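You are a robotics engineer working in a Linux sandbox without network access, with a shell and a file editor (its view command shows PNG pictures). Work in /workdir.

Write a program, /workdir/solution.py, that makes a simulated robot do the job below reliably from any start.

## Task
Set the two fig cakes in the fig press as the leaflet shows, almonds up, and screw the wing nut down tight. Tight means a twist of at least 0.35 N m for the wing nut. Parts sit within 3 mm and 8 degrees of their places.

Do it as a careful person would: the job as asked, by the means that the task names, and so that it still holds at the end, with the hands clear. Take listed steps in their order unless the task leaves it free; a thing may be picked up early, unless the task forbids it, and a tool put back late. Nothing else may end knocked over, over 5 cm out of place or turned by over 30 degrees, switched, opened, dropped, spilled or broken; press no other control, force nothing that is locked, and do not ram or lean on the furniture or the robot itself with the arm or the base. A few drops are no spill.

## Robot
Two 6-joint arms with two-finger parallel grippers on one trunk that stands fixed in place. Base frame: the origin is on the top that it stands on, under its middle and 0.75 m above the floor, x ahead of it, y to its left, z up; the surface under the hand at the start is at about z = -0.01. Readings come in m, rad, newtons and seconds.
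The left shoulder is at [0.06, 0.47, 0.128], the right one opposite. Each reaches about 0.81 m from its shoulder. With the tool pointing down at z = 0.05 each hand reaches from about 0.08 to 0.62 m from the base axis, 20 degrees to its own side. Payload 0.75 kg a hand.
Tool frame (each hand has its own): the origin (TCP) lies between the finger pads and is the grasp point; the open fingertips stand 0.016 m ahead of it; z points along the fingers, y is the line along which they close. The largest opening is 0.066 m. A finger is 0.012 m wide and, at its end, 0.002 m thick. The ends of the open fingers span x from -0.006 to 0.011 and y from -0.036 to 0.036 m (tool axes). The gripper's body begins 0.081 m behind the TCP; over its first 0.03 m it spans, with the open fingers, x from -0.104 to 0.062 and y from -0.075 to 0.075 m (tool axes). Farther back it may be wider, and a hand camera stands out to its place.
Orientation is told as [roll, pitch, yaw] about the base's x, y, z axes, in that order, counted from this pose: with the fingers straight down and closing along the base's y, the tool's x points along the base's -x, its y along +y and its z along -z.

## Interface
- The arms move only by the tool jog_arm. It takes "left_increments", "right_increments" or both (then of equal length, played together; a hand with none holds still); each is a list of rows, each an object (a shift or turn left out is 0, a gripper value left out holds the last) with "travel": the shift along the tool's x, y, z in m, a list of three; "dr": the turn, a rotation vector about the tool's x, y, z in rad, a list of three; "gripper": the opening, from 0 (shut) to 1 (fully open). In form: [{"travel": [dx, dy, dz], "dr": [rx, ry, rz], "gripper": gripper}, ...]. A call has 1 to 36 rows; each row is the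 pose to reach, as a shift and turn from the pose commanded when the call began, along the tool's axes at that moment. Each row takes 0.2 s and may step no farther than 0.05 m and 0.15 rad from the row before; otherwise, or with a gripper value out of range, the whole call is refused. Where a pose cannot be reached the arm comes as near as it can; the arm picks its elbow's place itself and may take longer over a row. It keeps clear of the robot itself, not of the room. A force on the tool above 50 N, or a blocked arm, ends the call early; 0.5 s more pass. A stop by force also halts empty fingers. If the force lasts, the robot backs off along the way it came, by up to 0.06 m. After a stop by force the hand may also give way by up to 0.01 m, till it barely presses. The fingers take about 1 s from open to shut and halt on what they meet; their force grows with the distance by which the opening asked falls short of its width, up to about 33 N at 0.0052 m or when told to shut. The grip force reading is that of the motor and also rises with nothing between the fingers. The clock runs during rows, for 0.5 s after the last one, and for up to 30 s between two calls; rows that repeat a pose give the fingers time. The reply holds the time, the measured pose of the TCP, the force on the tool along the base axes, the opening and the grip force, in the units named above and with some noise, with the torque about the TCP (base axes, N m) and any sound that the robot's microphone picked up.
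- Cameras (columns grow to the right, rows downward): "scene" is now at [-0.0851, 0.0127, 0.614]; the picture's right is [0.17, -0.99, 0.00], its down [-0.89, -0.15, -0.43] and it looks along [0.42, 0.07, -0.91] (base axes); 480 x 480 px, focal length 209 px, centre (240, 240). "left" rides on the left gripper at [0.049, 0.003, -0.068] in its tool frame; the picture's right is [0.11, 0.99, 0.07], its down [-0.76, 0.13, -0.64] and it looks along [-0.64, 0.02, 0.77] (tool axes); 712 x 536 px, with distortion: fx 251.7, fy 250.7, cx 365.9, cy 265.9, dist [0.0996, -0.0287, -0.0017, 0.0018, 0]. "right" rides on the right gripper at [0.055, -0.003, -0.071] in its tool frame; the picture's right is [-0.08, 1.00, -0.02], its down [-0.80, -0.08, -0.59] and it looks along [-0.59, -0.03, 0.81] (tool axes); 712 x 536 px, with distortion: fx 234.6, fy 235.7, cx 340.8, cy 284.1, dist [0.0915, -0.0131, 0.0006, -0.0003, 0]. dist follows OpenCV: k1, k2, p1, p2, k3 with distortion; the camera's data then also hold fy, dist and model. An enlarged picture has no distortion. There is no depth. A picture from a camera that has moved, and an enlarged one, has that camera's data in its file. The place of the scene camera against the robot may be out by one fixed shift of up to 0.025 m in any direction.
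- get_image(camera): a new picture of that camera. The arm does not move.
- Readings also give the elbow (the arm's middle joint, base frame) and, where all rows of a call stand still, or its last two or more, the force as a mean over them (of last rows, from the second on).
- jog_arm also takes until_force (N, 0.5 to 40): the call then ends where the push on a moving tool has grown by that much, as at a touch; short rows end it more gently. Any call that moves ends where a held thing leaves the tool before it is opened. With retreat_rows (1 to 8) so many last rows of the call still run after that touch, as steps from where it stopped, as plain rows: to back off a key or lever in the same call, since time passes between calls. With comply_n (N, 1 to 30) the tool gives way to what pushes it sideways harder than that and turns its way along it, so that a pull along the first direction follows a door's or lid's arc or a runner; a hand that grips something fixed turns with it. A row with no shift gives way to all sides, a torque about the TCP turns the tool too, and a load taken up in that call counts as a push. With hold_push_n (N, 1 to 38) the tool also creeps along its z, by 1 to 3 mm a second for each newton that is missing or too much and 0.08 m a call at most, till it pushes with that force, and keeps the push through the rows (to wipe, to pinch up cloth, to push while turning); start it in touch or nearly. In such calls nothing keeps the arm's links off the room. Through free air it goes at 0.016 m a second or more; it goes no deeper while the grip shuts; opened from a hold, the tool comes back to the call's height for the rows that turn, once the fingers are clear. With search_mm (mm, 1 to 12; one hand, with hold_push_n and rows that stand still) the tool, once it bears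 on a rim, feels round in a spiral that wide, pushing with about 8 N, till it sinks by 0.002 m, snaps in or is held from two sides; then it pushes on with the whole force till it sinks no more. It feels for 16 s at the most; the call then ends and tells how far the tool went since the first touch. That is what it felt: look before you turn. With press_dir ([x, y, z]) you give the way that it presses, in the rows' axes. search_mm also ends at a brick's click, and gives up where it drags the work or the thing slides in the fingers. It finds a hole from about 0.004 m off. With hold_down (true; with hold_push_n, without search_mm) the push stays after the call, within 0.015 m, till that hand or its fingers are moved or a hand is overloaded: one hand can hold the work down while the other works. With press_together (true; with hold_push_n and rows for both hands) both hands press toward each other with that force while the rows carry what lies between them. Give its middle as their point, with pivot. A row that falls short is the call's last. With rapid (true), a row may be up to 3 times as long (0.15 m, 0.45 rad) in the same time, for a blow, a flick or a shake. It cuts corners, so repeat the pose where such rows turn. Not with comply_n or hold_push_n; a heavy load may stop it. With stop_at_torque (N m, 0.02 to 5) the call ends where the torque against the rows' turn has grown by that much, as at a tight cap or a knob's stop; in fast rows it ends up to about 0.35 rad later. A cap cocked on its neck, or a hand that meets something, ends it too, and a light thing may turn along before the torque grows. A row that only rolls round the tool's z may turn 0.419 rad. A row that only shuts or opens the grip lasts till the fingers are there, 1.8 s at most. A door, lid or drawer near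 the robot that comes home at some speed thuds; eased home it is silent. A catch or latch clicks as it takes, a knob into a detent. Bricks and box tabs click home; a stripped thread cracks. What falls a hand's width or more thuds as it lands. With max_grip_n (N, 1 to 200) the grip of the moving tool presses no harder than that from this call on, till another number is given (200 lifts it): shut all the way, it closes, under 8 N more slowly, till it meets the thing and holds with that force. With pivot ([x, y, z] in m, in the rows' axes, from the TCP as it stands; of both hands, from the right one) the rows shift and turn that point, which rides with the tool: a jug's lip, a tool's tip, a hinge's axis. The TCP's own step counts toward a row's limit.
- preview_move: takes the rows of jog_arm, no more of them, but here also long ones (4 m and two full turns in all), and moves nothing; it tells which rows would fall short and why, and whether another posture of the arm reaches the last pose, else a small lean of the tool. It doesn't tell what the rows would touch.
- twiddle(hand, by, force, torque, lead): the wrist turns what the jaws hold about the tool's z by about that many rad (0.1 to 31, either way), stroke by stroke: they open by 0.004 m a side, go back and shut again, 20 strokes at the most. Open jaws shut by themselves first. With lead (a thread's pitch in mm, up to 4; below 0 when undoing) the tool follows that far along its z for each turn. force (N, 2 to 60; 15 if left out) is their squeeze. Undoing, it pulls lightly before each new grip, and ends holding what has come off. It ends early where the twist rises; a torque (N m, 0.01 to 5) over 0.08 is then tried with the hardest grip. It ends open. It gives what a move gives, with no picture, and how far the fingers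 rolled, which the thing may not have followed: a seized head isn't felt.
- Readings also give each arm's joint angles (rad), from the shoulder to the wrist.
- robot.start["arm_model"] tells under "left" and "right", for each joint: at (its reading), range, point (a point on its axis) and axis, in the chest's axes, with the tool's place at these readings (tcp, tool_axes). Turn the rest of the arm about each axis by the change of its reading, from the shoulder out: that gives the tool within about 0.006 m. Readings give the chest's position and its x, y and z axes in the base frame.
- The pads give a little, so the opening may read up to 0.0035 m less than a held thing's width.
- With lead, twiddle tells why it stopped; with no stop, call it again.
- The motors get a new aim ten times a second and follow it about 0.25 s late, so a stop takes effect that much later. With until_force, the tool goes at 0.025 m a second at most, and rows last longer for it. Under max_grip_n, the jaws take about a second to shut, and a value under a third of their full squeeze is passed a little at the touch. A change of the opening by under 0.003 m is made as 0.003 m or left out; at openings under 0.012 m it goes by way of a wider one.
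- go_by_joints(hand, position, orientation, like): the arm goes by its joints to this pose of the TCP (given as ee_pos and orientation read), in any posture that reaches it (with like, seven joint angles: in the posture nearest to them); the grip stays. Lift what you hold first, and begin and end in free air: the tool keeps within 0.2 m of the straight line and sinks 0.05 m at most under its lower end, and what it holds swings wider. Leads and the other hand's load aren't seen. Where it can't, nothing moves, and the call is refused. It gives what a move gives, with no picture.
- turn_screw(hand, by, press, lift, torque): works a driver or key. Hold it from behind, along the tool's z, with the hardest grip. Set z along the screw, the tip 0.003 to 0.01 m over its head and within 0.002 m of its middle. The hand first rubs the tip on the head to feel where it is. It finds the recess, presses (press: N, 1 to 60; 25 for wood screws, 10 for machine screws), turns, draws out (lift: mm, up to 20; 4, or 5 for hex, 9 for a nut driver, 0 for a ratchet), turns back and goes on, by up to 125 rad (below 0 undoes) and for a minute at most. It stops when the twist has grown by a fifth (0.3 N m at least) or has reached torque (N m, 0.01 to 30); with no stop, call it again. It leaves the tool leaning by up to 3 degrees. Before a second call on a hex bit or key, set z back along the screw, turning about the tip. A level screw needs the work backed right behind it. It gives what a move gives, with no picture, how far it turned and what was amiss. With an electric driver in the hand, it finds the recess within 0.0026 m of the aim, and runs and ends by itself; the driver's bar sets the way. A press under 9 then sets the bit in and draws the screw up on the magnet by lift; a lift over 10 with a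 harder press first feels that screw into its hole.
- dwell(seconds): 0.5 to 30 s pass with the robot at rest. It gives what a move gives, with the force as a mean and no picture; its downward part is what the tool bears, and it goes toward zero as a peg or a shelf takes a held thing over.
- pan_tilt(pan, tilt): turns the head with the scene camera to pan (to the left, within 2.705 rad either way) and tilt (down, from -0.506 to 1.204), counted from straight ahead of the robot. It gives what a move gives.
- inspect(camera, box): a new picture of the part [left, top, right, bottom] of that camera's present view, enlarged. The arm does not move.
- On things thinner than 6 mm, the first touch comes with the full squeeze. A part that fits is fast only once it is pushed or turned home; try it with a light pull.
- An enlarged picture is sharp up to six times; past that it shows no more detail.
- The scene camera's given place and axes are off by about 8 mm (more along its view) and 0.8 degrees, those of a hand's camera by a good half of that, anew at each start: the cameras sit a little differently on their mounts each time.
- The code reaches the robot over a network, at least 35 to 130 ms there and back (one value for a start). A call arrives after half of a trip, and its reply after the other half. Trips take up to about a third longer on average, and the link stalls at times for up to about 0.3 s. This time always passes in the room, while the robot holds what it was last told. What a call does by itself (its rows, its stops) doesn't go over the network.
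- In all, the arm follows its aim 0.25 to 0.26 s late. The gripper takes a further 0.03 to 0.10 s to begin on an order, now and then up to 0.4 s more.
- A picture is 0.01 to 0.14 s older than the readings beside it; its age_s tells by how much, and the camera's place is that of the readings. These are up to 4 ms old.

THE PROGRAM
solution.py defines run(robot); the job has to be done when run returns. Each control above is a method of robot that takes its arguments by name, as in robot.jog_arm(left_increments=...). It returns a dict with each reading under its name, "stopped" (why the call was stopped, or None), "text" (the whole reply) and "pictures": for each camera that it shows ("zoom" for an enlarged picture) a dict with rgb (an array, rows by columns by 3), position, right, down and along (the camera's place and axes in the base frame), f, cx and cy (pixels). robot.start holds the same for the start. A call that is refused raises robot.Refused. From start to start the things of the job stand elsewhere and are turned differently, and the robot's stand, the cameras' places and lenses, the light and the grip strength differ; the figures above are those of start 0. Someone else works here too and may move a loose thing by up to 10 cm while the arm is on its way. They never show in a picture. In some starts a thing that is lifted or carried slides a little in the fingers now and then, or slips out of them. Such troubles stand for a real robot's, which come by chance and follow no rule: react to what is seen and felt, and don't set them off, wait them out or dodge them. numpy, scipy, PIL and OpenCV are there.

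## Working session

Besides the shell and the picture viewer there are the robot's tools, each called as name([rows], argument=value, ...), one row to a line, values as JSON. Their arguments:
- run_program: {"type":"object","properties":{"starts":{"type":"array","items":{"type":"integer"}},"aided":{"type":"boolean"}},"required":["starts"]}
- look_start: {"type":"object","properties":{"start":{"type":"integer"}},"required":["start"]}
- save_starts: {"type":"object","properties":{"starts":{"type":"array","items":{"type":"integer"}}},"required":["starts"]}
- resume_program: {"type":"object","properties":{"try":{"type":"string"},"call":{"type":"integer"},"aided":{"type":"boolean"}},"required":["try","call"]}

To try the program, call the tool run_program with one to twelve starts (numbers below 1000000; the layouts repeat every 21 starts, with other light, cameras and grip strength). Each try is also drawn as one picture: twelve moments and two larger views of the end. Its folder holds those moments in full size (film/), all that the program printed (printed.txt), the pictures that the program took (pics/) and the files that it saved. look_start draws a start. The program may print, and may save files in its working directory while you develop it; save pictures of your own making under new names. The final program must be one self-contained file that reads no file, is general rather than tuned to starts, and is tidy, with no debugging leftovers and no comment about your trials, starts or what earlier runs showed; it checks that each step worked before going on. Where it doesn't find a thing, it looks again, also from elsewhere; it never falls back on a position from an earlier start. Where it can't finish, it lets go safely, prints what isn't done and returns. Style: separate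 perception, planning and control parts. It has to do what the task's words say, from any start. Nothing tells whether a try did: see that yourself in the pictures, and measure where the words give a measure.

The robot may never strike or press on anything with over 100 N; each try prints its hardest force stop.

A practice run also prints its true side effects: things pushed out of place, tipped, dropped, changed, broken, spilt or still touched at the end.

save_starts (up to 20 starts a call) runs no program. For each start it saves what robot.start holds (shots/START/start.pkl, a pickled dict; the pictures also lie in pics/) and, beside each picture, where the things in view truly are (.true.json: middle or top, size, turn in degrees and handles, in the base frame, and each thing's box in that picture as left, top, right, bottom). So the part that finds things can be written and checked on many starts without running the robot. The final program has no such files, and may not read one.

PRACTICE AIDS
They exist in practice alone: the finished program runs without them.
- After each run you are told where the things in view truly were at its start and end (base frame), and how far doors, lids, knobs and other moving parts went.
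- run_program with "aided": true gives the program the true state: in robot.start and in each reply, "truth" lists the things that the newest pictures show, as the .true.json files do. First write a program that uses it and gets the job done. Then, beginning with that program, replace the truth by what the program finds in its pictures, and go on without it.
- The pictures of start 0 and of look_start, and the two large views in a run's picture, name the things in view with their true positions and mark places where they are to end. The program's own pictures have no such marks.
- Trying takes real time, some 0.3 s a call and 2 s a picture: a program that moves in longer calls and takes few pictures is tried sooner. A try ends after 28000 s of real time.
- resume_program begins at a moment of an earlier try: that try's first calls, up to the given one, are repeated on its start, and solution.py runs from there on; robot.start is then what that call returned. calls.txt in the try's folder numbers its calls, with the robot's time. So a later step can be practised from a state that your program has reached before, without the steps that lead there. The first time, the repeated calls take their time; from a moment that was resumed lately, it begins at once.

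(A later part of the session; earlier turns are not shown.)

```bash
cd /workdir && cat src/60_skills.py src/70_press.py
```

```text
# ======================================================================================
# Control: looking at, taking and leaving parts
# ======================================================================================

GRIP_FORCES = {"mould": 25, "cake": 4.5, "follower": 25, "bar": 200, "spring": 20, "washer": 20, "nut": 25}


class Worker:
    """Both arms, the cameras and what is known of the table."""

    def __init__(self, robot):
        self.arms = {hand: Arm(robot, hand) for hand in HANDS}
        self.cameras = Cameras(robot)
        self.world = None

    def planner(self, thing):
        return Planner(self.world, {hand: arm.kin for hand, arm in self.arms.items()}, thing)

    def park(self, arm):
        if arm.parked:
            return
        home = pose(arm.kin.shoulder * LEVEL + (0.18, 0, 0.33), TOOL_DOWN)
        if self.world:
            self.travel(arm, home)
        else:
            out = (arm.tool[:3, 3] - arm.kin.shoulder) * LEVEL
            back = min(0.3 - np.linalg.norm(out), 0) * unit(out)
            arm.slide(raised(shifted(arm.tool, back), 0.33 - arm.tool[2, 3]), pace=0.03)
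        arm.jump(home)
        arm.parked = True

    def take_turn(self, hand):
        """Gets the other arm out of the way."""
        for arm in self.arms.values():
            if arm.hand != hand:
                self.park(arm)
        return self.arms[hand]

    def watch_press(self):
        """Makes sure that nobody has moved the press, whose stud stands high in the hands' way."""
        view = self.cameras.scene_around(self.world.base.position)
        if self.world.press_has_moved(TopView([view], self.world.table)):
            raise Trouble("the press has been moved")

    def travel(self, arm, tool, relief=None):
        if self.world.press and np.linalg.norm((tool - arm.goal)[:2, 3]) > 0.1:
            self.watch_press()
        arm.wrist_trim[:], arm.height_trim = 0, max(arm.height_trim, 0)
        arm.follow(route(arm.kin, arm.wanted, tool, relief or Relief(self.world), arm.points()))

    def calibrate(self):
        self.cameras.scene()
        tiles = self.cameras.scene_tiles(World.AREA)
        calibration = Calibration({hand: arm.told for hand, arm in self.arms.items()}, tiles)
        for hand, arm in self.arms.items():
            arm.open_to(OPENING)
            shots = []
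            for posture in CALIBRATION_POSTURES:
                arm.swing(lookout(arm.kin, *posture))
                arm.rest()
                shots.append((arm.angles, self.cameras.picture(hand)))
            self.park(arm)
            if calibration.add(hand, shots) < 5:
                raise Trouble(f"the {hand} hand's camera could not be calibrated")
        calibration.polish()
        self.cameras.calibration = calibration
        for hand, arm in self.arms.items():
            arm.kin = calibration.true_arm(hand)

    def neighbours(self, thing):
        return [other for other in self.world.things if other is not thing and other.kind in (*HOLDS, "base")
                and np.linalg.norm(other.middle() - thing.middle()) < 0.2]

    @staticmethod
    def with_riders(arm, views):
        for view in views:
            view.riders = [rider.at(arm.tool @ rider.frame) for rider in arm.riders()]
        return views

    def glance(self, arm, thing, border=12 * MM):
        """A picture of a thing from where the hand is."""
        return self.with_riders(arm, [self.cameras.close_up(arm, thing.corners(), border)])[0]

    def look(self, arm, thing, tool, border=12 * MM):
        """Pictures of a thing from places near a tool pose."""
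        relief, views = Relief(self.world), []
        for place in viewpoints(arm.kin, tool, self.cameras.on_hand(arm.hand), thing, arm.riders(),
                                self.neighbours(thing), relief, arm.points()):
            self.travel(arm, place, relief)
            views.append(self.glance(arm, thing, border))
        return views

    def refit(self, thing, views, doubt, known=None, may_lean=False):
        """The thing as pictures show it; a much wider doubt is tried too, and kept if it fits better.

        Where the thing is only a guess at a known one, that one is given too.
        """
        others = self.neighbours(known or thing)
        found = fit(thing, views, doubt, others)
        if found.quality < 0.6:
            wide = np.vstack([2.5 * doubt, freedom(tilt=7 * DEG * may_lean)])
            strayed = fit(thing, views, wide, others)
            if strayed.quality > found.quality + 0.06:
                found = fit(strayed, views, wide / 3, others)
        latest = found if len(views) == 1 else fit(found, views[-1:], freedom(level=0.3 * MM), others, points=150)
        if found.quality < 0.33 or latest.quality < 0.25:
            raise Trouble(f"the {thing.kind} is not where it was expected")
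        return found

    def recognise(self, thing, views, doubt, known=None):
        """Refits a part that may lean or, if it is a cake, lie the other way up."""
        found = self.refit(thing, views, doubt, known, may_lean=True)
        if thing.kind == "cake":
            found = self.refit(with_almonds(found, views), views, doubt / 2, known or thing)
        return found

    def recognise_lying(self, thing, views, doubt):
        """Refits a part on its side, which from afar may have seemed to head elsewhere."""
        wide = np.vstack([1.5 * doubt, freedom(tilt=4 * DEG, yaw=6 * DEG)])
        found = self.recognise(best_fit(headings(thing), views, wide, self.neighbours(thing)), views, wide / 5, thing)
        if not (shows_coils(found, views) if thing.kind == "spring" else found.quality > 0.38):
            raise Trouble(f"the {thing.kind} does not lie as it seemed to")
        return found

    def locate(self, thing, views):
        """Finds a loose part exactly, in the pictures of the hand that is to take it.

        From afar, a spring on its side may also have seemed to stand.
        """
        doubt = np.vstack([freedom(level=2 * MM, height=1 * MM, yaw=3 * DEG),
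                           along_sight(thing, self.cameras.calibration.scene_camera, 4 * MM)])
        thing.solids, lying = SHAPES[thing.kind], on_its_side(thing.frame)
        try:
            found = (self.recognise_lying if lying else self.recognise)(thing, views, doubt)
        except Trouble:
            if lying or thing.kind != "spring":
                raise
            found = self.recognise_lying(thing, views, doubt)
        if thing.kind == "bar":
            found = self.recognise(with_hole(found, views), views, freedom(0.4 * MM, 1 * MM, 2 * DEG, 0.5 * DEG), thing)
        if self.world.buried(found):
            raise Trouble(f"what seemed to be the {thing.kind} is not")
        thing.frame = found.frame

    def see_load(self, arm):
        """Finds how the load sits in the fingers now."""
        view = self.cameras.close_up(arm, carry(arm.tool, arm.load.corners()), 10 * MM)
        whole = (CAKE_TOP if abs(arm.load.frame[1, 2]) > 0.7 else CAKE_WIDTH) * arm.load.scale
        squash = (arm.width / MM + 0.6) / whole if arm.load.kind == "cake" else 1.0
        view.frame = stretched(self.cameras.calibration.mount(arm.hand), np.array([1, min(squash, 1), 1]))
        view.riders = [Thing("hand", hand_shape(arm.width / min(squash, 1)), pose())]
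        doubt = np.diag([1 * MM, 0.3 * MM, 0.6 * MM, 0.5 * DEG, 2 * DEG, 0.7 * DEG, 0])[:6]
        found = fit(arm.load, [view], doubt)
        slipped = fit(arm.load, [view], doubt * [[4], [1], [8], [2], [6], [2]])
        if slipped.quality > found.quality + 0.04:
            found = fit(slipped, [view], doubt)
        if found.quality < 0.42:
            swivels = pose(PAD, about(1, np.arange(-75, 76, 15) * DEG)) @ pose(-PAD) @ arm.load.frame
            swivelled = fit(best_fit(map(arm.load.at, swivels), [view], 4 * doubt), [view], doubt)
            found = swivelled if swivelled.quality > found.quality + 0.08 else found
        if found.quality < 0.3:
            raise Trouble(f"the {found.kind} is not seen in the {arm.hand} hand")
        arm.load = found

    def take(self, arm, thing, grasp):
        tool = thing.frame @ grasp.frame
        over = thing.corners()[:, 2].max() - carry(tool, hand_points(grasp.opening))[:, 2].min()
        self.travel(arm, raised(tool, over + 15 * MM))
        thing.frame = self.refit(thing, [self.glance(arm, thing)], freedom(level=0.7 * MM)).frame
        tool = thing.frame @ grasp.frame
        arm.open_to(grasp.opening)
        try:
            arm.approach(tool, free=over + 3 * MM)
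            arm.grip(GRIP_FORCES[thing.kind])
            if not 0.9 * grasp.width - 3.5 * MM < arm.width < grasp.width + 3 * MM:
                arm.open_to(grasp.opening)
                raise Trouble(f"the fingers did not close on the {thing.kind}")
        except Trouble:
            self.world.failed_grips.append(tool)
            raise
        arm.hold(thing.at(shifted(inverse(arm.tool) @ thing.frame, (0, -(inverse(arm.tool) @ tool)[1, 3], 0))))
        self.world.pick_up(thing)
        self.lift(arm, Seat(thing.frame))

    def lift(self, arm, origin):
        """Lifts the load a little, and puts it back if it has begun to slide out; a cake is held only gently."""
        kind, gripped = arm.load.kind, arm.load.middle()
        arm.rise(20 * MM)
        self.see_load(arm)
        if (arm.load.middle() - gripped)[2] > (4.5 if kind == "cake" else 10) * MM:
            arm.press_down(raised(arm.goal, -self.fall(arm, arm.goal, origin)))
            self.let_go(arm)
            raise Trouble(f"the {kind} slid in the fingers")

    def drag(self, arm, thing, move):
        """Slides a part that has no room for the fingers away from what it lies against."""
        tool = thing.frame @ move.grasp.frame
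        self.travel(arm, raised(tool, 30 * MM))
        arm.open_to(0)
        arm.approach(raised(tool, 3 * MM), free=20 * MM, within=1.5 * MM)
        arm.press_down(raised(tool, -20 * MM), gentle=20 * MM)
        arm.slide(shifted(arm.goal, move.seat.frame[:3, 3] - thing.position), pace=3 * MM)
        thing.frame = move.seat.frame
        arm.rise(25 * MM)
        self.park(arm)

    def back_out(self, arm):
        """Rises until the hand and its load are clear of everything, or as far as the arm easily can."""
        arm.rest()
        lifts = np.linspace(0, Relief(self.world).travel_lift(arm.goal, arm.points()), 11)
        lift = lifts[np.isfinite(reach_cost(arm.kin, raised(arm.goal, lifts)))].max(initial=0)
        if lift > 1 * MM:
            arm.rise(lift)

    def tool_for(self, arm, seat):
        """The tool's pose that leaves the load at a seat, or as near over it as the hand can come."""
        roomy = replace(seat, drop=seat.drop + 2 * MM)
        return self.planner(arm.load.at(seat.frame)).best_tool(arm.hand, roomy, arm.grasp())

    @staticmethod
    def fall(arm, tool, seat):
        return arm.load.at(tool @ arm.load.frame).middle()[2] - arm.load.at(seat.frame).middle()[2]

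    def let_go(self, arm):
        """Opens the fingers, and tells where the load then is."""
        thing = arm.load.at(arm.tool @ arm.load.frame)
        if arm.miss()[2] < -1.5 * MM:
            arm.height_trim -= arm.miss()[2] + 0.5 * MM
            arm.slide(arm.goal)
        arm.open_to(min(arm.width + 13 * MM, OPENING))
        self.world.loose.append(thing)
        arm.rise(25 * MM)
        return thing

    def set_down(self, arm, seat):
        """Leaves the load on the table."""
        self.travel(arm, raised(self.tool_for(arm, seat), 20 * MM))
        self.see_load(arm)
        tool = self.tool_for(arm, seat)
        self.travel(arm, raised(tool, 20 * MM))
        arm.approach(raised(tool, 5 * MM), free=3 * MM, within=2 * MM)
        fall, frame = self.fall(arm, tool, seat), tool @ arm.load.frame
        arm.press_down(raised(tool, -1.5 * MM * (fall < 0.5 * MM)), gentle=10 * MM)
        thing = self.let_go(arm)
        thing.frame = righted(thing.at(raised(frame, -fall))).frame

    def put_away(self, arm):
        """Leaves the load on the table; by feel alone if it cannot be placed by sight."""
        try:
            self.set_down(arm, self.planner(arm.load).place_near(arm.hand, arm.tool, arm.grasp()))
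        except Trouble:
            self.back_out(arm)
        if arm.load:
            tool = self.planner(arm.load).open_ground(arm.hand)
            self.travel(arm, raised(tool, 0.1))
            arm.press_down(tool)
            arm.give_way()
            arm.open_to(OPENING)
            arm.rise(0.07)


# ======================================================================================
# Control: putting parts into the press
# ======================================================================================

class Fitter(Worker):
    """Guides a held part into its seat, and sees whether it sits there."""

    def aim_at_seat(self, arm, place):
        """Looks at what will guide the load, and tells the seat as this arm's camera sees it."""
        world = self.world
        seat = place.seat(world.base)
        tool = raised(self.tool_for(arm, seat), 20 * MM)
        if place.kind == "mould":
            views = self.look(arm, replace(world.base, solids=boss(place.x)), tool, 45 * MM)
            world.move_press(self.refit(world.base, views, freedom(1.5 * MM, 1 * MM, yaw=0.5 * DEG)))
            return place.seat(world.base)
        if place.x:
            guide = min((thing for thing in world.press if thing.kind == "mould"),
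                        key=lambda thing: np.linalg.norm(thing.position - seat.frame[:3, 3]))
            meant = guide.at(replace(PLACES[0], x=place.x).seat(world.base).frame)
        else:
            guide = meant = replace(world.base, kind="stud", solids=STUD_TIP)
        found = self.refit(guide, self.look(arm, guide, tool), freedom(1.5 * MM, 1 * MM))
        return replace(seat, frame=shifted(seat.frame, found.middle() - meant.middle()))

    def present(self, arm, place):
        """Brings the load just over what guides it; tells its seat, and the tool's pose to let go at."""
        seat = self.aim_at_seat(arm, place)
        for last in (False, True):
            tool = self.tool_for(arm, seat)
            entry = raised(tool, seat.entry - self.fall(arm, tool, seat))
            self.travel(arm, raised(entry, 20 * MM))
            if not last:
                self.see_load(arm)
        arm.approach(raised(entry, 1.5 * MM), free=7 * MM, within=0.4 * MM)
        return seat, tool

    def insert(self, arm, place):
        for _ in range(3):
            seat, tool = self.present(arm, place)
            beyond = 1.5 * MM * (self.fall(arm, tool, seat) < 0.5 * MM)
            if arm.press_down(raised(tool, -beyond), gentle=8 * MM) < 5.5 * MM:
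                thing = self.let_go(arm)
                thing.frame = shifted(thing.frame, thing.at(seat.frame).middle() - thing.middle())
                self.travel(arm, arm.goal)
                return self.check(arm, thing, seat, arm.goal)
            self.back_out(arm)
        raise Trouble(f"the {place.kind} did not go in")

    def check(self, arm, thing, seat, tool, least_quality=0.0):
        """Looks, from near a tool pose, whether a loose part sits in its seat or has stuck over it."""
        arm.open_to(OPENING)
        views = self.look(arm, thing, tool, 20 * MM)
        try:
            found = self.recognise(thing, views, freedom(1 * MM, 1.5 * MM, 1.5 * DEG, 3 * DEG))
        except Trouble:
            doubt = freedom(1.5 * MM, 3 * MM, 8 * DEG, 10 * DEG)
            turns = pose(rotation=about(2, np.arange(0, PERIODS[thing.kind] or 0.1, 30 * DEG)))
            guesses = [thing.at(raised(thing.frame @ spin, height)) for spin in turns
                       for height in np.arange(0, seat.entry + 5 * MM, 7 * MM)]
            found = self.recognise(best_fit(guesses, views, doubt, self.neighbours(thing)), views, doubt / 2, thing)
        if found.quality < least_quality:
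            raise Trouble(f"the {thing.kind} is not seen in its place")
        thing.frame = found.frame
        if not seat.holds(thing):
            raise Trouble(f"the {thing.kind} does not sit in its place")
        self.world.loose.remove(thing)
        self.world.press.append(thing)


class Screwer(Fitter):
    """Runs the wing nut down and tightens it."""

    # Readings of the twist, in N m. They take in the wrist's own friction, and the stack under
    # the nut settles, so they lie well over the twist that counts as tight.
    SEATED, ENOUGH, HELD, AIM = 0.15, 0.55, 0.78, 0.95
    PUSH = 26

    @staticmethod
    def nut_tool(arm, nut):
        """The upright pose around the nut's hub from which the wrist has room to turn it."""
        hub = pose(nut.outward((0, 0, 9.5)) + PAD[2] * UP, about(2, yaw_of(nut.frame)) @ TOOL_DOWN)
        roll = arm.kin.solve(hub)[5]
        return hub @ pose(rotation=about(2, wrap(roll + 1.15, np.pi) - 1.15 - roll))

    def see_nut(self, nut, views, doubt):
        """The nut as pictures show it, also where it has not turned along with the fingers."""
        doubt, others = np.vstack([doubt, freedom(yaw=8 * DEG)]), self.neighbours(nut)
        turned = best_fit(map(nut.at, nut.frame @ pose(rotation=about(2, np.arange(0, 180, 15) * DEG))),
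                          views, doubt, others)
        expected = best_fit([nut], views, doubt, others)
        return self.refit(turned if turned.quality > expected.quality + 0.03 else expected, views, doubt / 2, nut)

    def find_nut(self, arm, nut):
        """Looks at the nut from above; where it has shifted, so has the whole press."""
        views = self.look(arm, nut, raised(self.nut_tool(arm, nut), 45 * MM), 20 * MM)
        found = self.see_nut(nut, views, freedom(3 * MM, 1.5 * MM))
        base = self.world.base
        self.world.move_press(base.at(shifted(base.frame, (found.position - nut.position) * LEVEL)))
        nut.frame = found.frame

    def nut_is_down(self):
        washer, nut = self.world.press[-2:]
        return (nut.position - washer.middle())[2] < 6.5 * MM

    def screw(self, arm, nut):
        """Turns the nut until it holds the twist, and once more if it is not then seen down on the washer."""
        arm.open_to(OPENING)
        self.find_nut(arm, nut)
        times_held = 0
        for _ in range(5):
            self.travel(arm, raised(self.nut_tool(arm, nut), 40 * MM))
            arm.approach(self.nut_tool(arm, nut), free=27 * MM)
            try:
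                self.run_down(arm, nut)
                times_held += self.tighten(arm)
            finally:
                arm.give_way()
                arm.push_down(0)
                arm.open_to(OPENING)
            arm.rise(35 * MM)
            self.find_nut(arm, nut)
            if times_held >= (1 if self.nut_is_down() else 2):
                return
        raise Trouble("the nut does not get tight")

    def run_down(self, arm, nut):
        """Turns the nut, in half turns, until it bears; its wings pass between the open fingers."""
        for _ in range(20):
            arm.grip(GRIP_FORCES["nut"])
            if not 12 * MM < arm.width < 24 * MM:
                raise Trouble("the fingers did not close on the nut")
            start = arm.angles[5]
            arm.push_down(self.PUSH / 2)
            bears = arm.twist(1.4 - start, PITCH / 2, stop_at_torque=self.SEATED)
            turned = arm.angles[5] - start
            nut.frame = nut.frame @ pose(-turned / (2 * np.pi) * PITCH * UP, about(2, -turned))
            if bears:
                return
            arm.push_down(0)
            arm.open_to(OPENING)
            if arm.twist(arm.kin.solve(self.nut_tool(arm, nut))[5] - arm.wanted[5], stop_at_torque=0.1):
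                raise Trouble("the open fingers met the nut")
            found = self.see_nut(nut, [self.glance(arm, nut)], freedom(1 * MM, 0.7 * MM))
            nut.frame = shifted(found.frame, -np.clip(found.position - nut.position, -1 * MM, 1 * MM))
            arm.settle(self.nut_tool(arm, nut))
        raise Trouble("the nut does not come to bear")

    def press_yaw(self, arm):
        """How far the press is seen to be turned from where it is known to stand."""
        bar = next(thing for thing in self.world.press if thing.kind == "bar")
        found = fit(bar, [self.glance(arm, bar)], freedom(level=2 * MM, yaw=4 * DEG), self.neighbours(bar))
        return wrap(yaw_of(found.frame) - yaw_of(bar.frame))

    def tighten(self, arm):
        """Turns on in small steps, pushing down so that the press stays put; tells whether the twist held."""
        arm.grip(200)
        arm.push_down(self.PUSH)
        yaw, strained, twists = self.press_yaw(arm), 0.0, []
        while arm.wanted[5] < 2.9:
            if arm.reading("wrist_torque")[2] > self.AIM:
                arm.rest(1.5)
                if arm.reading("wrist_torque")[2] > self.HELD:
                    return True
            twists.append(arm.reading("wrist_torque")[2])
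            if strained > 7 * DEG:
                strained = 0.0
                if abs(self.press_yaw(arm) - yaw) > 4 * DEG:
                    return np.median(twists[-3:]) > self.ENOUGH
            before = arm.angles[5]
            if arm.twist(np.clip((self.AIM - twists[-1]) * 6, 1, 4) * DEG):
                break
            strained += (arm.angles[5] - before) * (twists[-1] > 0.3)
        return False
```

```bash
cd /workdir && cat src/80_job.py; cat build.sh
```

```text
# ======================================================================================
# The job
# ======================================================================================

# A picture or a pose that is of no use may also show as an error of the numerical libraries.
NUMERICAL_ERRORS = (ValueError, IndexError, cv2.error)


class Job(Screwer):
    """Goes through the leaflet's steps, and looks at everything anew after each setback."""

    SETBACKS = 30

    def __init__(self, robot):
        super().__init__(robot)
        self.tight = False

    def open_places(self):
        """The places of the press that are still to be filled, in the leaflet's order."""
        return PLACES[max(len(self.world.press) - 1, 0):] if self.world else PLACES

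    def loads(self):
        return [arm.load for arm in self.arms.values() if arm.load]

    def nearest_arm(self, point):
        return self.take_turn(min(HANDS, key=lambda hand: np.linalg.norm(self.arms[hand].kin.shoulder - point)))

    def prepare(self):
        """Calibrates the arms and the cameras, and finds everything on the table."""
        self.withdraw()
        if not self.cameras.calibration:
            self.calibrate()
        whole, tiles = self.cameras.scene(), self.cameras.scene_tiles(World.AREA)
        self.world, top = World(self.cameras.calibration.table), TopView(tiles, self.cameras.calibration.table)
        self.world.find_bystanders(whole)
        self.world.find_base(top)
        for view in self.other_views(lambda: not self.world.press):
            self.world.find_base(view)
        if not self.world.press:
            raise Trouble("the press was not found")
        self.world.survey(top)
        if self.world.missing():
            raise Trouble(f"the {self.world.missing()[0]} is not among the parts that are laid out")

    def recover(self):
        """Backs out and looks at everything anew."""
        if self.world.lost_at is None:
            self.world.lost_at = next((arm.tool[:3, 3] for arm in self.arms.values() if not arm.parked), None)
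        self.withdraw()
        top = TopView(self.cameras.scene_tiles(World.AREA), self.world.table)
        self.world.keep_what_stands(top)
        self.world.find_strays(top, self.loads(), World.MERITS[0])
        for place in self.open_places()[:1]:
            if place.kind in self.world.missing() and not self.loads():
                self.look_into(place)
        for arm in self.arms.values():
            arm.mishaps += 1
            if arm.load and (arm.mishaps > 1 or self.world.missing(self.loads())):
                self.put_away(arm)
        self.hunt([top])

    def hunt(self, tops):
        """Looks for missing parts from elsewhere, and only then takes less sure finds from all the views."""
        for view in self.other_views(lambda: self.world.missing(self.loads())):
            self.world.find_strays(view, self.loads(), World.MERITS[0])
            tops.append(view)
        for least_merit, top in itertools.product(World.MERITS[1:], tops):
            self.world.find_strays(top, self.loads(), least_merit)
        if self.world.missing(self.loads()):
            self.world.doubted.clear()

    def withdraw(self):
        for arm in self.arms.values():
            if self.world and not arm.parked:
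                self.back_out(arm)
            self.park(arm)

    def look_into(self, place):
        """Looks whether a missing part has fallen into its place."""
        seat = place.seat(self.world.base)
        thing = self.world.resting(place.kind).at(seat.frame)
        arm = self.nearest_arm(thing.position)
        self.world.loose.append(thing)
        try:
            self.check(arm, thing, seat, overhead(arm.kin, thing.middle() + 0.06 * UP), least_quality=0.43)
        except Trouble:
            if thing.frame is seat.frame:
                self.world.loose.remove(thing)

    def other_views(self, needed):
        """Looks over the table with the hands' cameras, which see behind things, while that is needed."""
        for (hand, arm), posture in itertools.product(self.arms.items(), LOOKOUTS):
            if needed():
                self.travel(self.take_turn(hand), lookout(arm.kin, *posture))
                arm.open_to(OPENING)
                yield TopView(self.with_riders(arm, self.cameras.hand_tiles(arm)), self.world.table)

    def plan_move(self, thing, seat):
        """Chooses a hand, has it look closely at the part, and plans its move toward a seat."""
        try:
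            move = self.planner(thing).next_move(seat)
            arm, tool, hands = self.take_turn(move.hand), thing.frame @ move.grasp.frame, [move.hand]
        except Trouble:
            arm = self.nearest_arm(thing.position)
            tool, hands = overhead(arm.kin, thing.middle()), HANDS
        arm.open_to(OPENING)
        views = self.look(arm, thing, raised(tool, 45 * MM), 20 * MM)
        try:
            self.locate(thing, views)
            return self.planner(thing).next_move(seat, hands)
        except Trouble:
            self.world.doubt(thing)
            raise

    def fill(self, place):
        """Brings a part into a place of the press; where one hand cannot, by way of the table."""
        for _ in range(6):
            for arm in self.arms.values():
                if arm.load:
                    return self.insert(arm, place)
            seat = place.seat(self.world.base)
            thing = choose_part(self.world, place.kind, seat)
            move = self.plan_move(thing, seat)
            arm = self.take_turn(move.hand)
            if not move.grasp.width:
                self.drag(arm, thing, move)
                continue
            self.take(arm, thing, move.grasp)
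            if move.seat is not seat:
                self.set_down(arm, move.seat)
        raise Trouble(f"the {place.kind} does not get to the press")

    def finish(self):
        nut = self.world.press[-1]
        self.screw(self.nearest_arm(nut.position), nut)
        self.tight = True

    def advance(self, shaken):
        """Takes the next step; after a setback, that is a new look."""
        if not (self.world and self.world.press):
            self.prepare()
        elif shaken:
            self.recover()
        elif self.open_places():
            self.fill(self.open_places()[0])
        else:
            self.finish()

    def work(self):
        setbacks, shaken = 0, False
        while not self.tight and setbacks < self.SETBACKS:
            try:
                self.advance(shaken)
                shaken = False
            except (Trouble, *NUMERICAL_ERRORS) as trouble:
                print(f"Setback: {trouble}.")
                setbacks, shaken = setbacks + 1, True

    def leave(self):
        """Sets down what a hand still holds, gets the hands clear, and tells how the job stands."""
        try:
            self.withdraw()
            for arm in self.arms.values():
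                if arm.load:
                    self.put_away(arm)
                    self.withdraw()
        except Trouble as trouble:
            print(f"The hands may not be clear: {trouble}.")
        for place in self.open_places():
            print(f"Not done: a {place.kind} is not in the press.")
        if not self.tight:
            print("Not done: the nut is not tight.")
        elif not self.nut_is_down():
            print("Not done: the nut holds the twist, but is not seen down on the washer.")
        else:
            print("Done: the press is assembled and its nut is tight.")


def run(robot):
    job = Job(robot)
    try:
        job.work()
    finally:
        job.leave()
#!/bin/bash
cd /workdir; cat src/*.py "$@" > solution.py; python3 -m py_compile solution.py
```

run_program(starts=[312,313,314,315,316,317,318,319,320,321], aided=false)

```text
start 312: the program ran to its end; ended at 1428 s after 1153 calls; force stops 0; side effects: none; picture: runs/040_start312/film.png
truly, at the start (base frame, m): press base middle [0.267, -0.037, 0.077], turned -88.0 degrees; steel mould middle [0.103, 0.23, 0.021], turned -89.0 degrees; fig cake middle [0.295, 0.289, 0.022], turned -142.0 degrees; wooden follower middle [0.363, -0.172, 0.02], turned -59.0 degrees; steel mould middle [0.099, 0.121, 0.021], turned -118.0 degrees; fig cake middle [0.342, 0.222, 0.022], turned -42.0 degrees; wooden follower middle [0.412, -0.307, 0.02], turned -14.0 degrees; press bar middle [0.497, -0.258, 0.007], turned -90.0 degrees; press spring middle [0.23, -0.249, 0.02], turned -168.0 degrees; brass washer middle [0.226, -0.309, 0.02], turned 79.0 degrees; wing nut middle [0.202, -0.383, 0.018], turned -83.0 degrees; peg board middle [0.226, -0.309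, 0.01], turned -94.0 degrees; fig board middle [0.338, 0.253, 0.004], turned -59.0 degrees; leaflet middle [0.591, 0.284, 0.132], turned -74.0 degrees; stoneware crock middle [0.639, -0.516, 0.071], turned -106.0 degrees
truly, at the end (base frame, m): press base middle [0.268, -0.035, 0.077], turned -88.0 degrees; steel mould middle [0.265, 0.03, 0.047], turned 33.0 degrees; wooden follower middle [0.265, 0.03, 0.078], turned 92.0 degrees; steel mould middle [0.271, -0.1, 0.047], turned -71.0 degrees; wooden follower middle [0.271, -0.1, 0.077], turned 92.0 degrees; press bar middle [0.268, -0.035, 0.096], turned -88.0 degrees; press spring middle [0.268, -0.035, 0.119], turned -164.0 degrees; brass washer middle [0.269, -0.035, 0.135], turned 114.0 degrees; wing nut middle [0.268, -0.035, 0.149], turned -158.0 degrees; peg board middle [0.226, -0.309, 0.01], turned -94.0 degrees; fig board middle [0.338, 0.253, 0.004], turned -59.0 degrees
Setback: the follower slipped out of the right hand.
Done: the press is assembled and its nut is tight.

start 313: the program ran to its end; ended at 1478 s after 1209 calls; force stops 0; side effects: none; picture: runs/040_start313/film.png
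truly, at the start (base frame, m): press base middle [0.26, 0.057, 0.074], turned -66.0 degrees; steel mould middle [0.425, -0.262, 0.014], turned -68.0 degrees; fig cake middle [0.371, 0.358, 0.015], turned -44.0 degrees; wooden follower middle [0.273, 0.315, 0.013], turned -65.0 degrees; steel mould middle [0.321, -0.103, 0.014], turned -114.0 degrees; fig cake middle [0.417, 0.271, 0.015], turned 133.0 degrees; wooden follower middle [0.095, 0.301, 0.013], turned -49.0 degrees; press bar middle [0.449, -0.061, -0.001], turned -120.0 degrees; press spring middle [0.235, -0.118, 0.013], turned -35.0 degrees; brass washer middle [0.222, -0.203, 0.013], turned -82.0 degrees; wing nut middle [0.208, -0.272, 0.011], turned -132.0 degrees; fig board middle [0.391, 0.306, -0.005], turned -71.0 degrees; peg board middle [0.222, -0.203, 0.002], turned -88.0 degrees; leaflet middle [0.595, 0.411, 0.116], turned -84.0 degrees; stoneware crock middle [0.627, -0.279, 0.061], turned -81.0 degrees
truly, at the end (base frame, m): press base middle [0.262, 0.056, 0.074], turned -67.0 degrees; steel mould middle [0.289, -0.008, 0.042], turned 161.0 degrees; wooden follower middle [0.234, 0.119, 0.075], turned -67.0 degrees; steel mould middle [0.235, 0.119, 0.042], turned 165.0 degrees; wooden follower middle [0.289, -0.008, 0.075], turned -67.0 degrees; press bar middle [0.262, 0.055, 0.094], turned -66.0 degrees; press spring middle [0.262, 0.055, 0.118], turned -31.0 degrees; brass washer middle [0.263, 0.056, 0.136], turned -46.0 degrees; wing nut middle [0.262, 0.056, 0.151], turned 125.0 degrees; fig board middle [0.391, 0.306, -0.005], turned -71.0 degrees; peg board middle [0.222, -0.203, 0.002], turned -88.0 degrees; leaflet middle [0.595, 0.411, 0.116], turned -84.0 degrees
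Done: the press is assembled and its nut is tight.

start 314: the program ran to its end; ended at 1419 s after 1187 calls; force stops 0; side effects: none; picture: runs/040_start314/film.png
truly, at the start (base frame, m): press base middle [0.175, 0.076, 0.08], turned -96.0 degrees; steel mould middle [0.306, -0.243, 0.018], turned -59.0 degrees; fig cake middle [0.421, 0.27, 0.016], turned 145.0 degrees; wooden follower middle [0.245, 0.29, 0.017], turned -114.0 degrees; steel mould middle [0.308, -0.156, 0.018], turned -113.0 degrees; fig cake middle [0.391, 0.18, 0.016], turned 35.0 degrees; wooden follower middle [0.147, 0.356, 0.017], turned -35.0 degrees; press bar middle [0.406, -0.147, 0.002], turned -91.0 degrees; press spring middle [0.207, -0.141, 0.017], turned -157.0 degrees; brass washer middle [0.195, -0.208, 0.016], turned -97.0 degrees; wing nut middle [0.18, -0.29, 0.014], turned -23.0 degrees; fig board middle [0.4, 0.248, -0.003], turned -111.0 degrees; peg board middle [0.194, -0.208, 0.005], turned -101.0 degrees; leaflet middle [0.581, 0.372, 0.117], turned -89.0 degrees; stoneware crock middle [0.519, -0.42, 0.064], turned -130.0 degrees
truly, at the end (base frame, m): press base middle [0.174, 0.076, 0.08], turned -96.0 degrees; steel mould middle [0.166, 0.003, 0.047], turned -66.0 degrees; wooden follower middle [0.166, 0.003, 0.081], turned 84.0 degrees; steel mould middle [0.182, 0.148, 0.047], turned -134.0 degrees; wooden follower middle [0.182, 0.148, 0.082], turned 84.0 degrees; press bar middle [0.174, 0.076, 0.102], turned -96.0 degrees; press spring middle [0.174, 0.076, 0.128], turned -133.0 degrees; brass washer middle [0.174, 0.075, 0.146], turned -92.0 degrees; wing nut middle [0.174, 0.076, 0.162], turned 165.0 degrees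; stoneware crock middle [0.519, -0.42, 0.064], turned -130.0 degrees; peg board middle [0.194, -0.208, 0.005], turned -101.0 degrees; fig board middle [0.4, 0.248, -0.003], turned -111.0 degrees; leaflet middle [0.581, 0.372, 0.117], turned -89.0 degrees
Done: the press is assembled and its nut is tight.

start 315: the program ran to its end; ended at 1515 s after 1240 calls; force stops 0; side effects: none; picture: runs/040_start315/film.png
truly, at the start (base frame, m): press base middle [0.302, 0.119, 0.076], turned -84.0 degrees; steel mould middle [0.205, 0.388, 0.015], turned -125.0 degrees; fig cake middle [0.346, 0.408, 0.015], turned 51.0 degrees; wooden follower middle [0.328, -0.108, 0.014], turned -84.0 degrees; steel mould middle [0.107, 0.297, 0.015], turned -99.0 degrees; fig cake middle [0.321, 0.305, 0.015], turned -9.0 degrees; wooden follower middle [0.234, -0.223, 0.014], turned 12.0 degrees; press bar middle [0.491, -0.098, -0.001], turned -126.0 degrees; press spring middle [0.124, 0.021, 0.014], turned 63.0 degrees; brass washer middle [0.122, -0.06, 0.013], turned 80.0 degrees; wing nut middle [0.104, -0.13, 0.012], turned -176.0 degrees; leaflet middle [0.527, 0.45, 0.133], turned -84.0 degrees; fig board middle [0.325, 0.373, -0.005], turned -99.0 degrees; peg board middle [0.122, -0.06, 0.003], turned -83.0 degrees; stoneware crock middle [0.583, -0.338, 0.061], turned -69.0 degrees
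truly, at the end (base frame, m): press base middle [0.302, 0.119, 0.076], turned -85.0 degrees; steel mould middle [0.296, 0.19, 0.043], turned -45.0 degrees; wooden follower middle [0.296, 0.19, 0.076], turned -85.0 degrees; steel mould middle [0.308, 0.048, 0.043], turned -155.0 degrees; wooden follower middle [0.308, 0.048, 0.076], turned -86.0 degrees; press bar middle [0.302, 0.119, 0.097], turned -86.0 degrees; press spring middle [0.302, 0.119, 0.121], turned 84.0 degrees; brass washer middle [0.303, 0.12, 0.139], turned -20.0 degrees; wing nut middle [0.302, 0.119, 0.155], turned 57.0 degrees; fig board middle [0.325, 0.373, -0.005], turned -99.0 degrees; leaflet middle [0.527, 0.45, 0.133], turned -84.0 degrees
Setback: the bar is not where it was expected.
Done: the press is assembled and its nut is tight.

start 316: the program ran to its end; ended at 1409 s after 1110 calls; force stops 0; side effects: none; picture: runs/040_start316/film.png
truly, at the start (base frame, m): press base middle [0.202, 0.14, 0.075], turned -78.0 degrees; steel mould middle [0.314, -0.142, 0.015], turned -54.0 degrees; fig cake middle [0.196, -0.159, 0.015], turned 131.0 degrees; wooden follower middle [0.121, 0.34, 0.014], turned -106.0 degrees; steel mould middle [0.316, -0.063, 0.015], turned -68.0 degrees; fig cake middle [0.195, -0.246, 0.015], turned 70.0 degrees; wooden follower middle [0.03, 0.318, 0.014], turned 10.0 degrees; press bar middle [0.409, -0.091, 0.0], turned -93.0 degrees; press spring middle [0.303, 0.465, 0.014], turned 153.0 degrees; brass washer middle [0.291, 0.41, 0.014], turned -77.0 degrees; wing nut middle [0.319, 0.33, 0.012], turned 109.0 degrees; peg board middle [0.291, 0.41, 0.003], turned -75.0 degrees; leaflet middle [0.484, 0.513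, 0.121], turned -73.0 degrees; stoneware crock middle [0.539, -0.238, 0.067], turned -89.0 degrees; fig board middle [0.195, -0.203, -0.004], turned -72.0 degrees
truly, at the end (base frame, m): press base middle [0.207, 0.144, 0.075], turned -81.0 degrees; steel mould middle [0.218, 0.074, 0.043], turned 134.0 degrees; fig cake middle [0.195, 0.212, 0.039], turned 136.0 degrees; wooden follower middle [0.196, 0.213, 0.076], turned -81.0 degrees; steel mould middle [0.196, 0.212, 0.043], turned -119.0 degrees; fig cake middle [0.217, 0.075, 0.039], turned 79.0 degrees; wooden follower middle [0.217, 0.075, 0.076], turned 99.0 degrees; press bar middle [0.207, 0.144, 0.096], turned 99.0 degrees; press spring middle [0.207, 0.143, 0.12], turned 85.0 degrees; brass washer middle [0.207, 0.143, 0.137], turned -131.0 degrees; wing nut middle [0.207, 0.144, 0.153], turned 30.0 degrees; peg board middle [0.291, 0.41, 0.003], turned -75.0 degrees; leaflet middle [0.484, 0.513, 0.121], turned -73.0 degrees; fig board middle [0.195, -0.203, -0.004], turned -72.0 degrees
Done: the press is assembled and its nut is tight.

start 317: the program ran to its end; ended at 1489 s after 1246 calls; force stops 0; side effects: none; picture: runs/040_start317/film.png
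truly, at the start (base frame, m): press base middle [0.31, 0.1, 0.068], turned -103.0 degrees; steel mould middle [0.275, -0.055, 0.013], turned -128.0 degrees; fig cake middle [0.394, 0.39, 0.013], turned 149.0 degrees; wooden follower middle [0.224, 0.306, 0.012], turned -114.0 degrees; steel mould middle [0.155, 0.27, 0.013], turned -98.0 degrees; fig cake middle [0.343, 0.3, 0.013], turned 53.0 degrees; wooden follower middle [0.29, -0.205, 0.012], turned -39.0 degrees; press bar middle [0.438, -0.097, -0.001], turned -80.0 degrees; press spring middle [0.18, -0.048, 0.012], turned 136.0 degrees; brass washer middle [0.165, -0.131, 0.011], turned -92.0 degrees; wing nut middle [0.143, -0.195, 0.01], turned 33.0 degrees; fig board middle [0.367, 0.351, -0.005], turned -110.0 degrees; peg board middle [0.165, -0.131, 0.001], turned -93.0 degrees; leaflet middle [0.66, 0.288, 0.12], turned -97.0 degrees
truly, at the end (base frame, m): press base middle [0.31, 0.102, 0.068], turned -104.0 degrees; steel mould middle [0.294, 0.039, 0.038], turned 23.0 degrees; wooden follower middle [0.325, 0.165, 0.069], turned -104.0 degrees; steel mould middle [0.325, 0.165, 0.038], turned -5.0 degrees; wooden follower middle [0.294, 0.04, 0.069], turned 76.0 degrees; press bar middle [0.31, 0.103, 0.087], turned -104.0 degrees; press spring middle [0.31, 0.103, 0.109], turned 152.0 degrees; brass washer middle [0.31, 0.103, 0.126], turned -77.0 degrees; wing nut middle [0.31, 0.102, 0.14], turned 96.0 degrees; fig board middle [0.367, 0.351, -0.005], turned -110.0 degrees
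Setback: the mould is not where it was expected.
Done: the press is assembled and its nut is tight.

start 318: the program ran to its end; ended at 1276 s after 1110 calls; force stops 0; side effects: none; picture: runs/040_start318/film.png
truly, at the start (base frame, m): press base middle [0.169, 0.049, 0.082], turned -101.0 degrees; steel mould middle [0.066, 0.306, 0.021], turned -128.0 degrees; fig cake middle [0.007, -0.153, 0.021], turned -87.0 degrees; wooden follower middle [0.244, -0.142, 0.02], turned -138.0 degrees; steel mould middle [0.185, 0.249, 0.021], turned -118.0 degrees; fig cake middle [0.04, -0.25, 0.021], turned -148.0 degrees; wooden follower middle [0.169, -0.311, 0.02], turned -32.0 degrees; press bar middle [0.322, -0.2, 0.006], turned -105.0 degrees; press spring middle [0.322, 0.325, 0.02], turned -128.0 degrees; brass washer middle [0.332, 0.247, 0.02], turned 101.0 degrees; wing nut middle [0.342, 0.155, 0.018], turned 6.0 degrees; leaflet middle [0.567, 0.291, 0.124], turned -111.0 degrees; peg board middle [0.332, 0.247, 0.009], turned -88.0 degrees; fig board middle [0.029, -0.194, 0.002], turned -74.0 degrees; stoneware crock middle [0.401, -0.458, 0.072], turned -150.0 degrees
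truly, at the end (base frame, m): press base middle [0.171, 0.047, 0.082], turned -101.0 degrees; steel mould middle [0.184, 0.117, 0.05], turned -4.0 degrees; fig cake middle [0.183, 0.117, 0.046], turned -49.0 degrees; wooden follower middle [0.184, 0.117, 0.083], turned -101.0 degrees; steel mould middle [0.157, -0.023, 0.05], turned 158.0 degrees; fig cake middle [0.156, -0.022, 0.046], turned -32.0 degrees; wooden follower middle [0.157, -0.023, 0.083], turned -101.0 degrees; press bar middle [0.171, 0.048, 0.104], turned -101.0 degrees; press spring middle [0.171, 0.048, 0.128], turned -69.0 degrees; brass washer middle [0.171, 0.047, 0.146], turned 71.0 degrees; wing nut middle [0.171, 0.047, 0.162], turned -53.0 degrees; stoneware crock middle [0.401, -0.458, 0.072], turned -150.0 degrees; peg board middle [0.332, 0.247, 0.009], turned -88.0 degrees; leaflet middle [0.567, 0.291, 0.124], turned -111.0 degrees
Done: the press is assembled and its nut is tight.

start 319: the program ran to its end; ended at 1401 s after 1141 calls; force stops 0; side effects: none; picture: runs/040_start319/film.png
truly, at the start (base frame, m): press base middle [0.21, 0.048, 0.077], turned -106.0 degrees; steel mould middle [0.204, 0.374, 0.019], turned -50.0 degrees; fig cake middle [0.111, -0.198, 0.019], turned -155.0 degrees; wooden follower middle [0.31, -0.087, 0.018], turned -101.0 degrees; steel mould middle [0.212, -0.231, 0.019], turned -123.0 degrees; fig cake middle [0.075, -0.288, 0.019], turned 14.0 degrees; wooden follower middle [0.128, 0.267, 0.018], turned 10.0 degrees; press bar middle [0.444, -0.126, 0.004], turned -78.0 degrees; press spring middle [0.385, 0.364, 0.018], turned -121.0 degrees; brass washer middle [0.356, 0.315, 0.017], turned 91.0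 degrees; wing nut middle [0.346, 0.263, 0.016], turned 50.0 degrees; peg board middle [0.356, 0.315, 0.007], turned -100.0 degrees; leaflet middle [0.608, 0.321, 0.133], turned -91.0 degrees; fig board middle [0.1, -0.228, 0.0], turned -97.0 degrees; stoneware crock middle [0.428, -0.37, 0.066], turned -83.0 degrees
truly, at the end (base frame, m): press base middle [0.209, 0.049, 0.077], turned -107.0 degrees; steel mould middle [0.229, 0.115, 0.046], turned 24.0 degrees; fig cake middle [0.229, 0.115, 0.042], turned 157.0 degrees; wooden follower middle [0.188, -0.016, 0.078], turned -107.0 degrees; steel mould middle [0.189, -0.017, 0.046], turned 25.0 degrees; fig cake middle [0.188, -0.017, 0.042], turned 133.0 degrees; wooden follower middle [0.229, 0.114, 0.078], turned -107.0 degrees; press bar middle [0.208, 0.049, 0.098], turned -107.0 degrees; press spring middle [0.209, 0.049, 0.121], turned -33.0 degrees; brass washer middle [0.21, 0.05, 0.138], turned 62.0 degrees; wing nut middle [0.209, 0.049, 0.154], turned -152.0 degrees; stoneware crock middle [0.428, -0.37, 0.066], turned -83.0 degrees; peg board middle [0.355, 0.315, 0.007], turned -100.0 degrees; fig board middle [0.1, -0.228, 0.0], turned -97.0 degrees
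Done: the press is assembled and its nut is tight.

start 320: the program ran to its end; ended at 2046 s after 2004 calls; force stops 0; side effects: none; picture: runs/040_start320/film.png
truly, at the start (base frame, m): press base middle [0.142, 0.02, 0.076], turned -95.0 degrees; steel mould middle [0.117, 0.328, 0.016], turned -62.0 degrees; fig cake middle [0.307, 0.242, 0.017], turned -8.0 degrees; wooden follower middle [0.277, -0.097, 0.015], turned -109.0 degrees; steel mould middle [0.09, 0.23, 0.016], turned -134.0 degrees; fig cake middle [0.298, 0.149, 0.017], turned 9.0 degrees; wooden follower middle [0.235, -0.263, 0.015], turned -39.0 degrees; press bar middle [0.327, -0.174, 0.001], turned -99.0 degrees; press spring middle [0.134, -0.173, 0.015], turned -115.0 degrees; brass washer middle [0.133, -0.237, 0.015], turned -106.0 degrees; wing nut middle [0.126, -0.302, 0.013], turned -37.0 degrees; stoneware crock middle [0.415, -0.457, 0.06], turned -145.0 degrees; fig board middle [0.301, 0.194, -0.002], turned -80.0 degrees; peg board middle [0.133, -0.237, 0.004], turned -91.0 degrees; leaflet middle [0.498, 0.332, 0.121], turned -92.0 degrees
truly, at the end (base frame, m): press base middle [0.142, 0.019, 0.076], turned -95.0 degrees; steel mould middle [0.148, 0.088, 0.044], turned 52.0 degrees; wooden follower middle [0.148, 0.087, 0.077], turned -96.0 degrees; steel mould middle [0.136, -0.051, 0.044], turned -95.0 degrees; wooden follower middle [0.136, -0.051, 0.077], turned -95.0 degrees; press bar middle [0.294, -0.154, 0.002], turned -98.0 degrees; press spring middle [0.134, -0.173, 0.015], turned -115.0 degrees; brass washer middle [0.133, -0.237, 0.015], turned -106.0 degrees; wing nut middle [0.126, -0.302, 0.013], turned -37.0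 degrees; stoneware crock middle [0.415, -0.457, 0.06], turned -145.0 degrees; leaflet middle [0.498, 0.332, 0.121], turned -92.0 degrees; peg board middle [0.133, -0.237, 0.004], turned -91.0 degrees; fig board middle [0.301, 0.194, -0.002], turned -80.0 degrees
Setback: the bar slipped out of the right hand.
Setback: the bar's hole is not seen.
Setback: the bar is not where it was expected.
Setback: the bar's hole is not seen.
Setback: the bar is not where it was expected.
Setback: the bar is not where it was expected.
Setback: the bar's hole is not seen.
Setback: the bar's hole is not seen.
Setback: the bar is not where it was expected.
Setback: the bar is not where it was expected.
Setback: the bar is not where it was expected.
Setback: the bar's hole is not seen.
Setback: the bar's hole is not seen.
Setback: the bar's hole is not seen.
Setback: the bar's hole is not seen.
Setback: the bar's hole is not seen.
Setback: the bar is not where it was expected.
Setback: the bar is not where it was expected.
Setback: the bar is not where it was expected.
Setback: the bar's hole is not seen.
Setback: the bar is not where it was expected.
Setback: the bar is not where it was expected.
Setback: the bar's hole is not seen.
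Setback: the bar is not where it was expected.
Setback: the bar is not where it was expected.
Setback: the bar's hole is not seen.
Setback: the bar is not where it was expected.
Setback: the bar's hole is not seen.
Setback: the bar's hole is not seen.
Setback: the press has been moved.
Not done: a bar is not in the press.
Not done: a spring is not in the press.
Not done: a washer is not in the press.
Not done: a nut is not in the press.
Not done: the nut is not tight.

start 321: the program ran to its end; ended at 2277 s after 2016 calls; force stops 0; side effects: none; picture: runs/040_start321/film.png
truly, at the start (base frame, m): press base middle [0.262, 0.089, 0.077], turned -89.0 degrees; steel mould middle [0.081, 0.314, 0.017], turned -93.0 degrees; fig cake middle [0.29, 0.467, 0.018], turned 3.0 degrees; wooden follower middle [0.234, -0.147, 0.016], turned -134.0 degrees; steel mould middle [0.172, 0.328, 0.017], turned -115.0 degrees; fig cake middle [0.271, 0.381, 0.018], turned -73.0 degrees; wooden follower middle [0.359, -0.105, 0.016], turned 18.0 degrees; press bar middle [0.486, -0.032, 0.002], turned -98.0 degrees; press spring middle [0.101, -0.101, 0.016], turned -35.0 degrees; brass washer middle [0.093, -0.159, 0.015], turned -76.0 degrees; wing nut middle [0.073, -0.236, 0.014], turned -117.0 degrees; leaflet middle [0.536, 0.462, 0.13], turned -95.0 degrees; fig board middle [0.277, 0.418, -0.002], turned -86.0 degrees; peg board middle [0.093, -0.159, 0.005], turned -85.0 degrees; stoneware crock middle [0.581, -0.303, 0.069], turned -82.0 degrees
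truly, at the end (base frame, m): press base middle [0.262, 0.09, 0.077], turned -89.0 degrees; steel mould middle [0.263, 0.02, 0.045], turned -136.0 degrees; wooden follower middle [0.263, 0.021, 0.078], turned -89.0 degrees; steel mould middle [0.261, 0.16, 0.045], turned -24.0 degrees; wooden follower middle [0.261, 0.16, 0.078], turned 90.0 degrees; press bar middle [0.262, 0.089, 0.098], turned -89.0 degrees; press spring middle [0.262, 0.089, 0.122], turned 11.0 degrees; brass washer middle [0.261, 0.09, 0.14], turned 176.0 degrees; wing nut middle [0.262, 0.09, 0.155], turned -167.0 degrees; fig board middle [0.277, 0.418, -0.002], turned -86.0 degrees; leaflet middle [0.536, 0.462, 0.13], turned -95.0 degrees
Setback: the follower is not where it was expected.
Setback: the spring did not go in.
Setback: the washer did not go in.
Setback: the washer did not go in.
Setback: the washer is not where it was expected.
Setback: the nut cannot be set down as it is held.
Setback: the nut cannot be set down as it is held.
Done: the press is assembled and its nut is tight.
```

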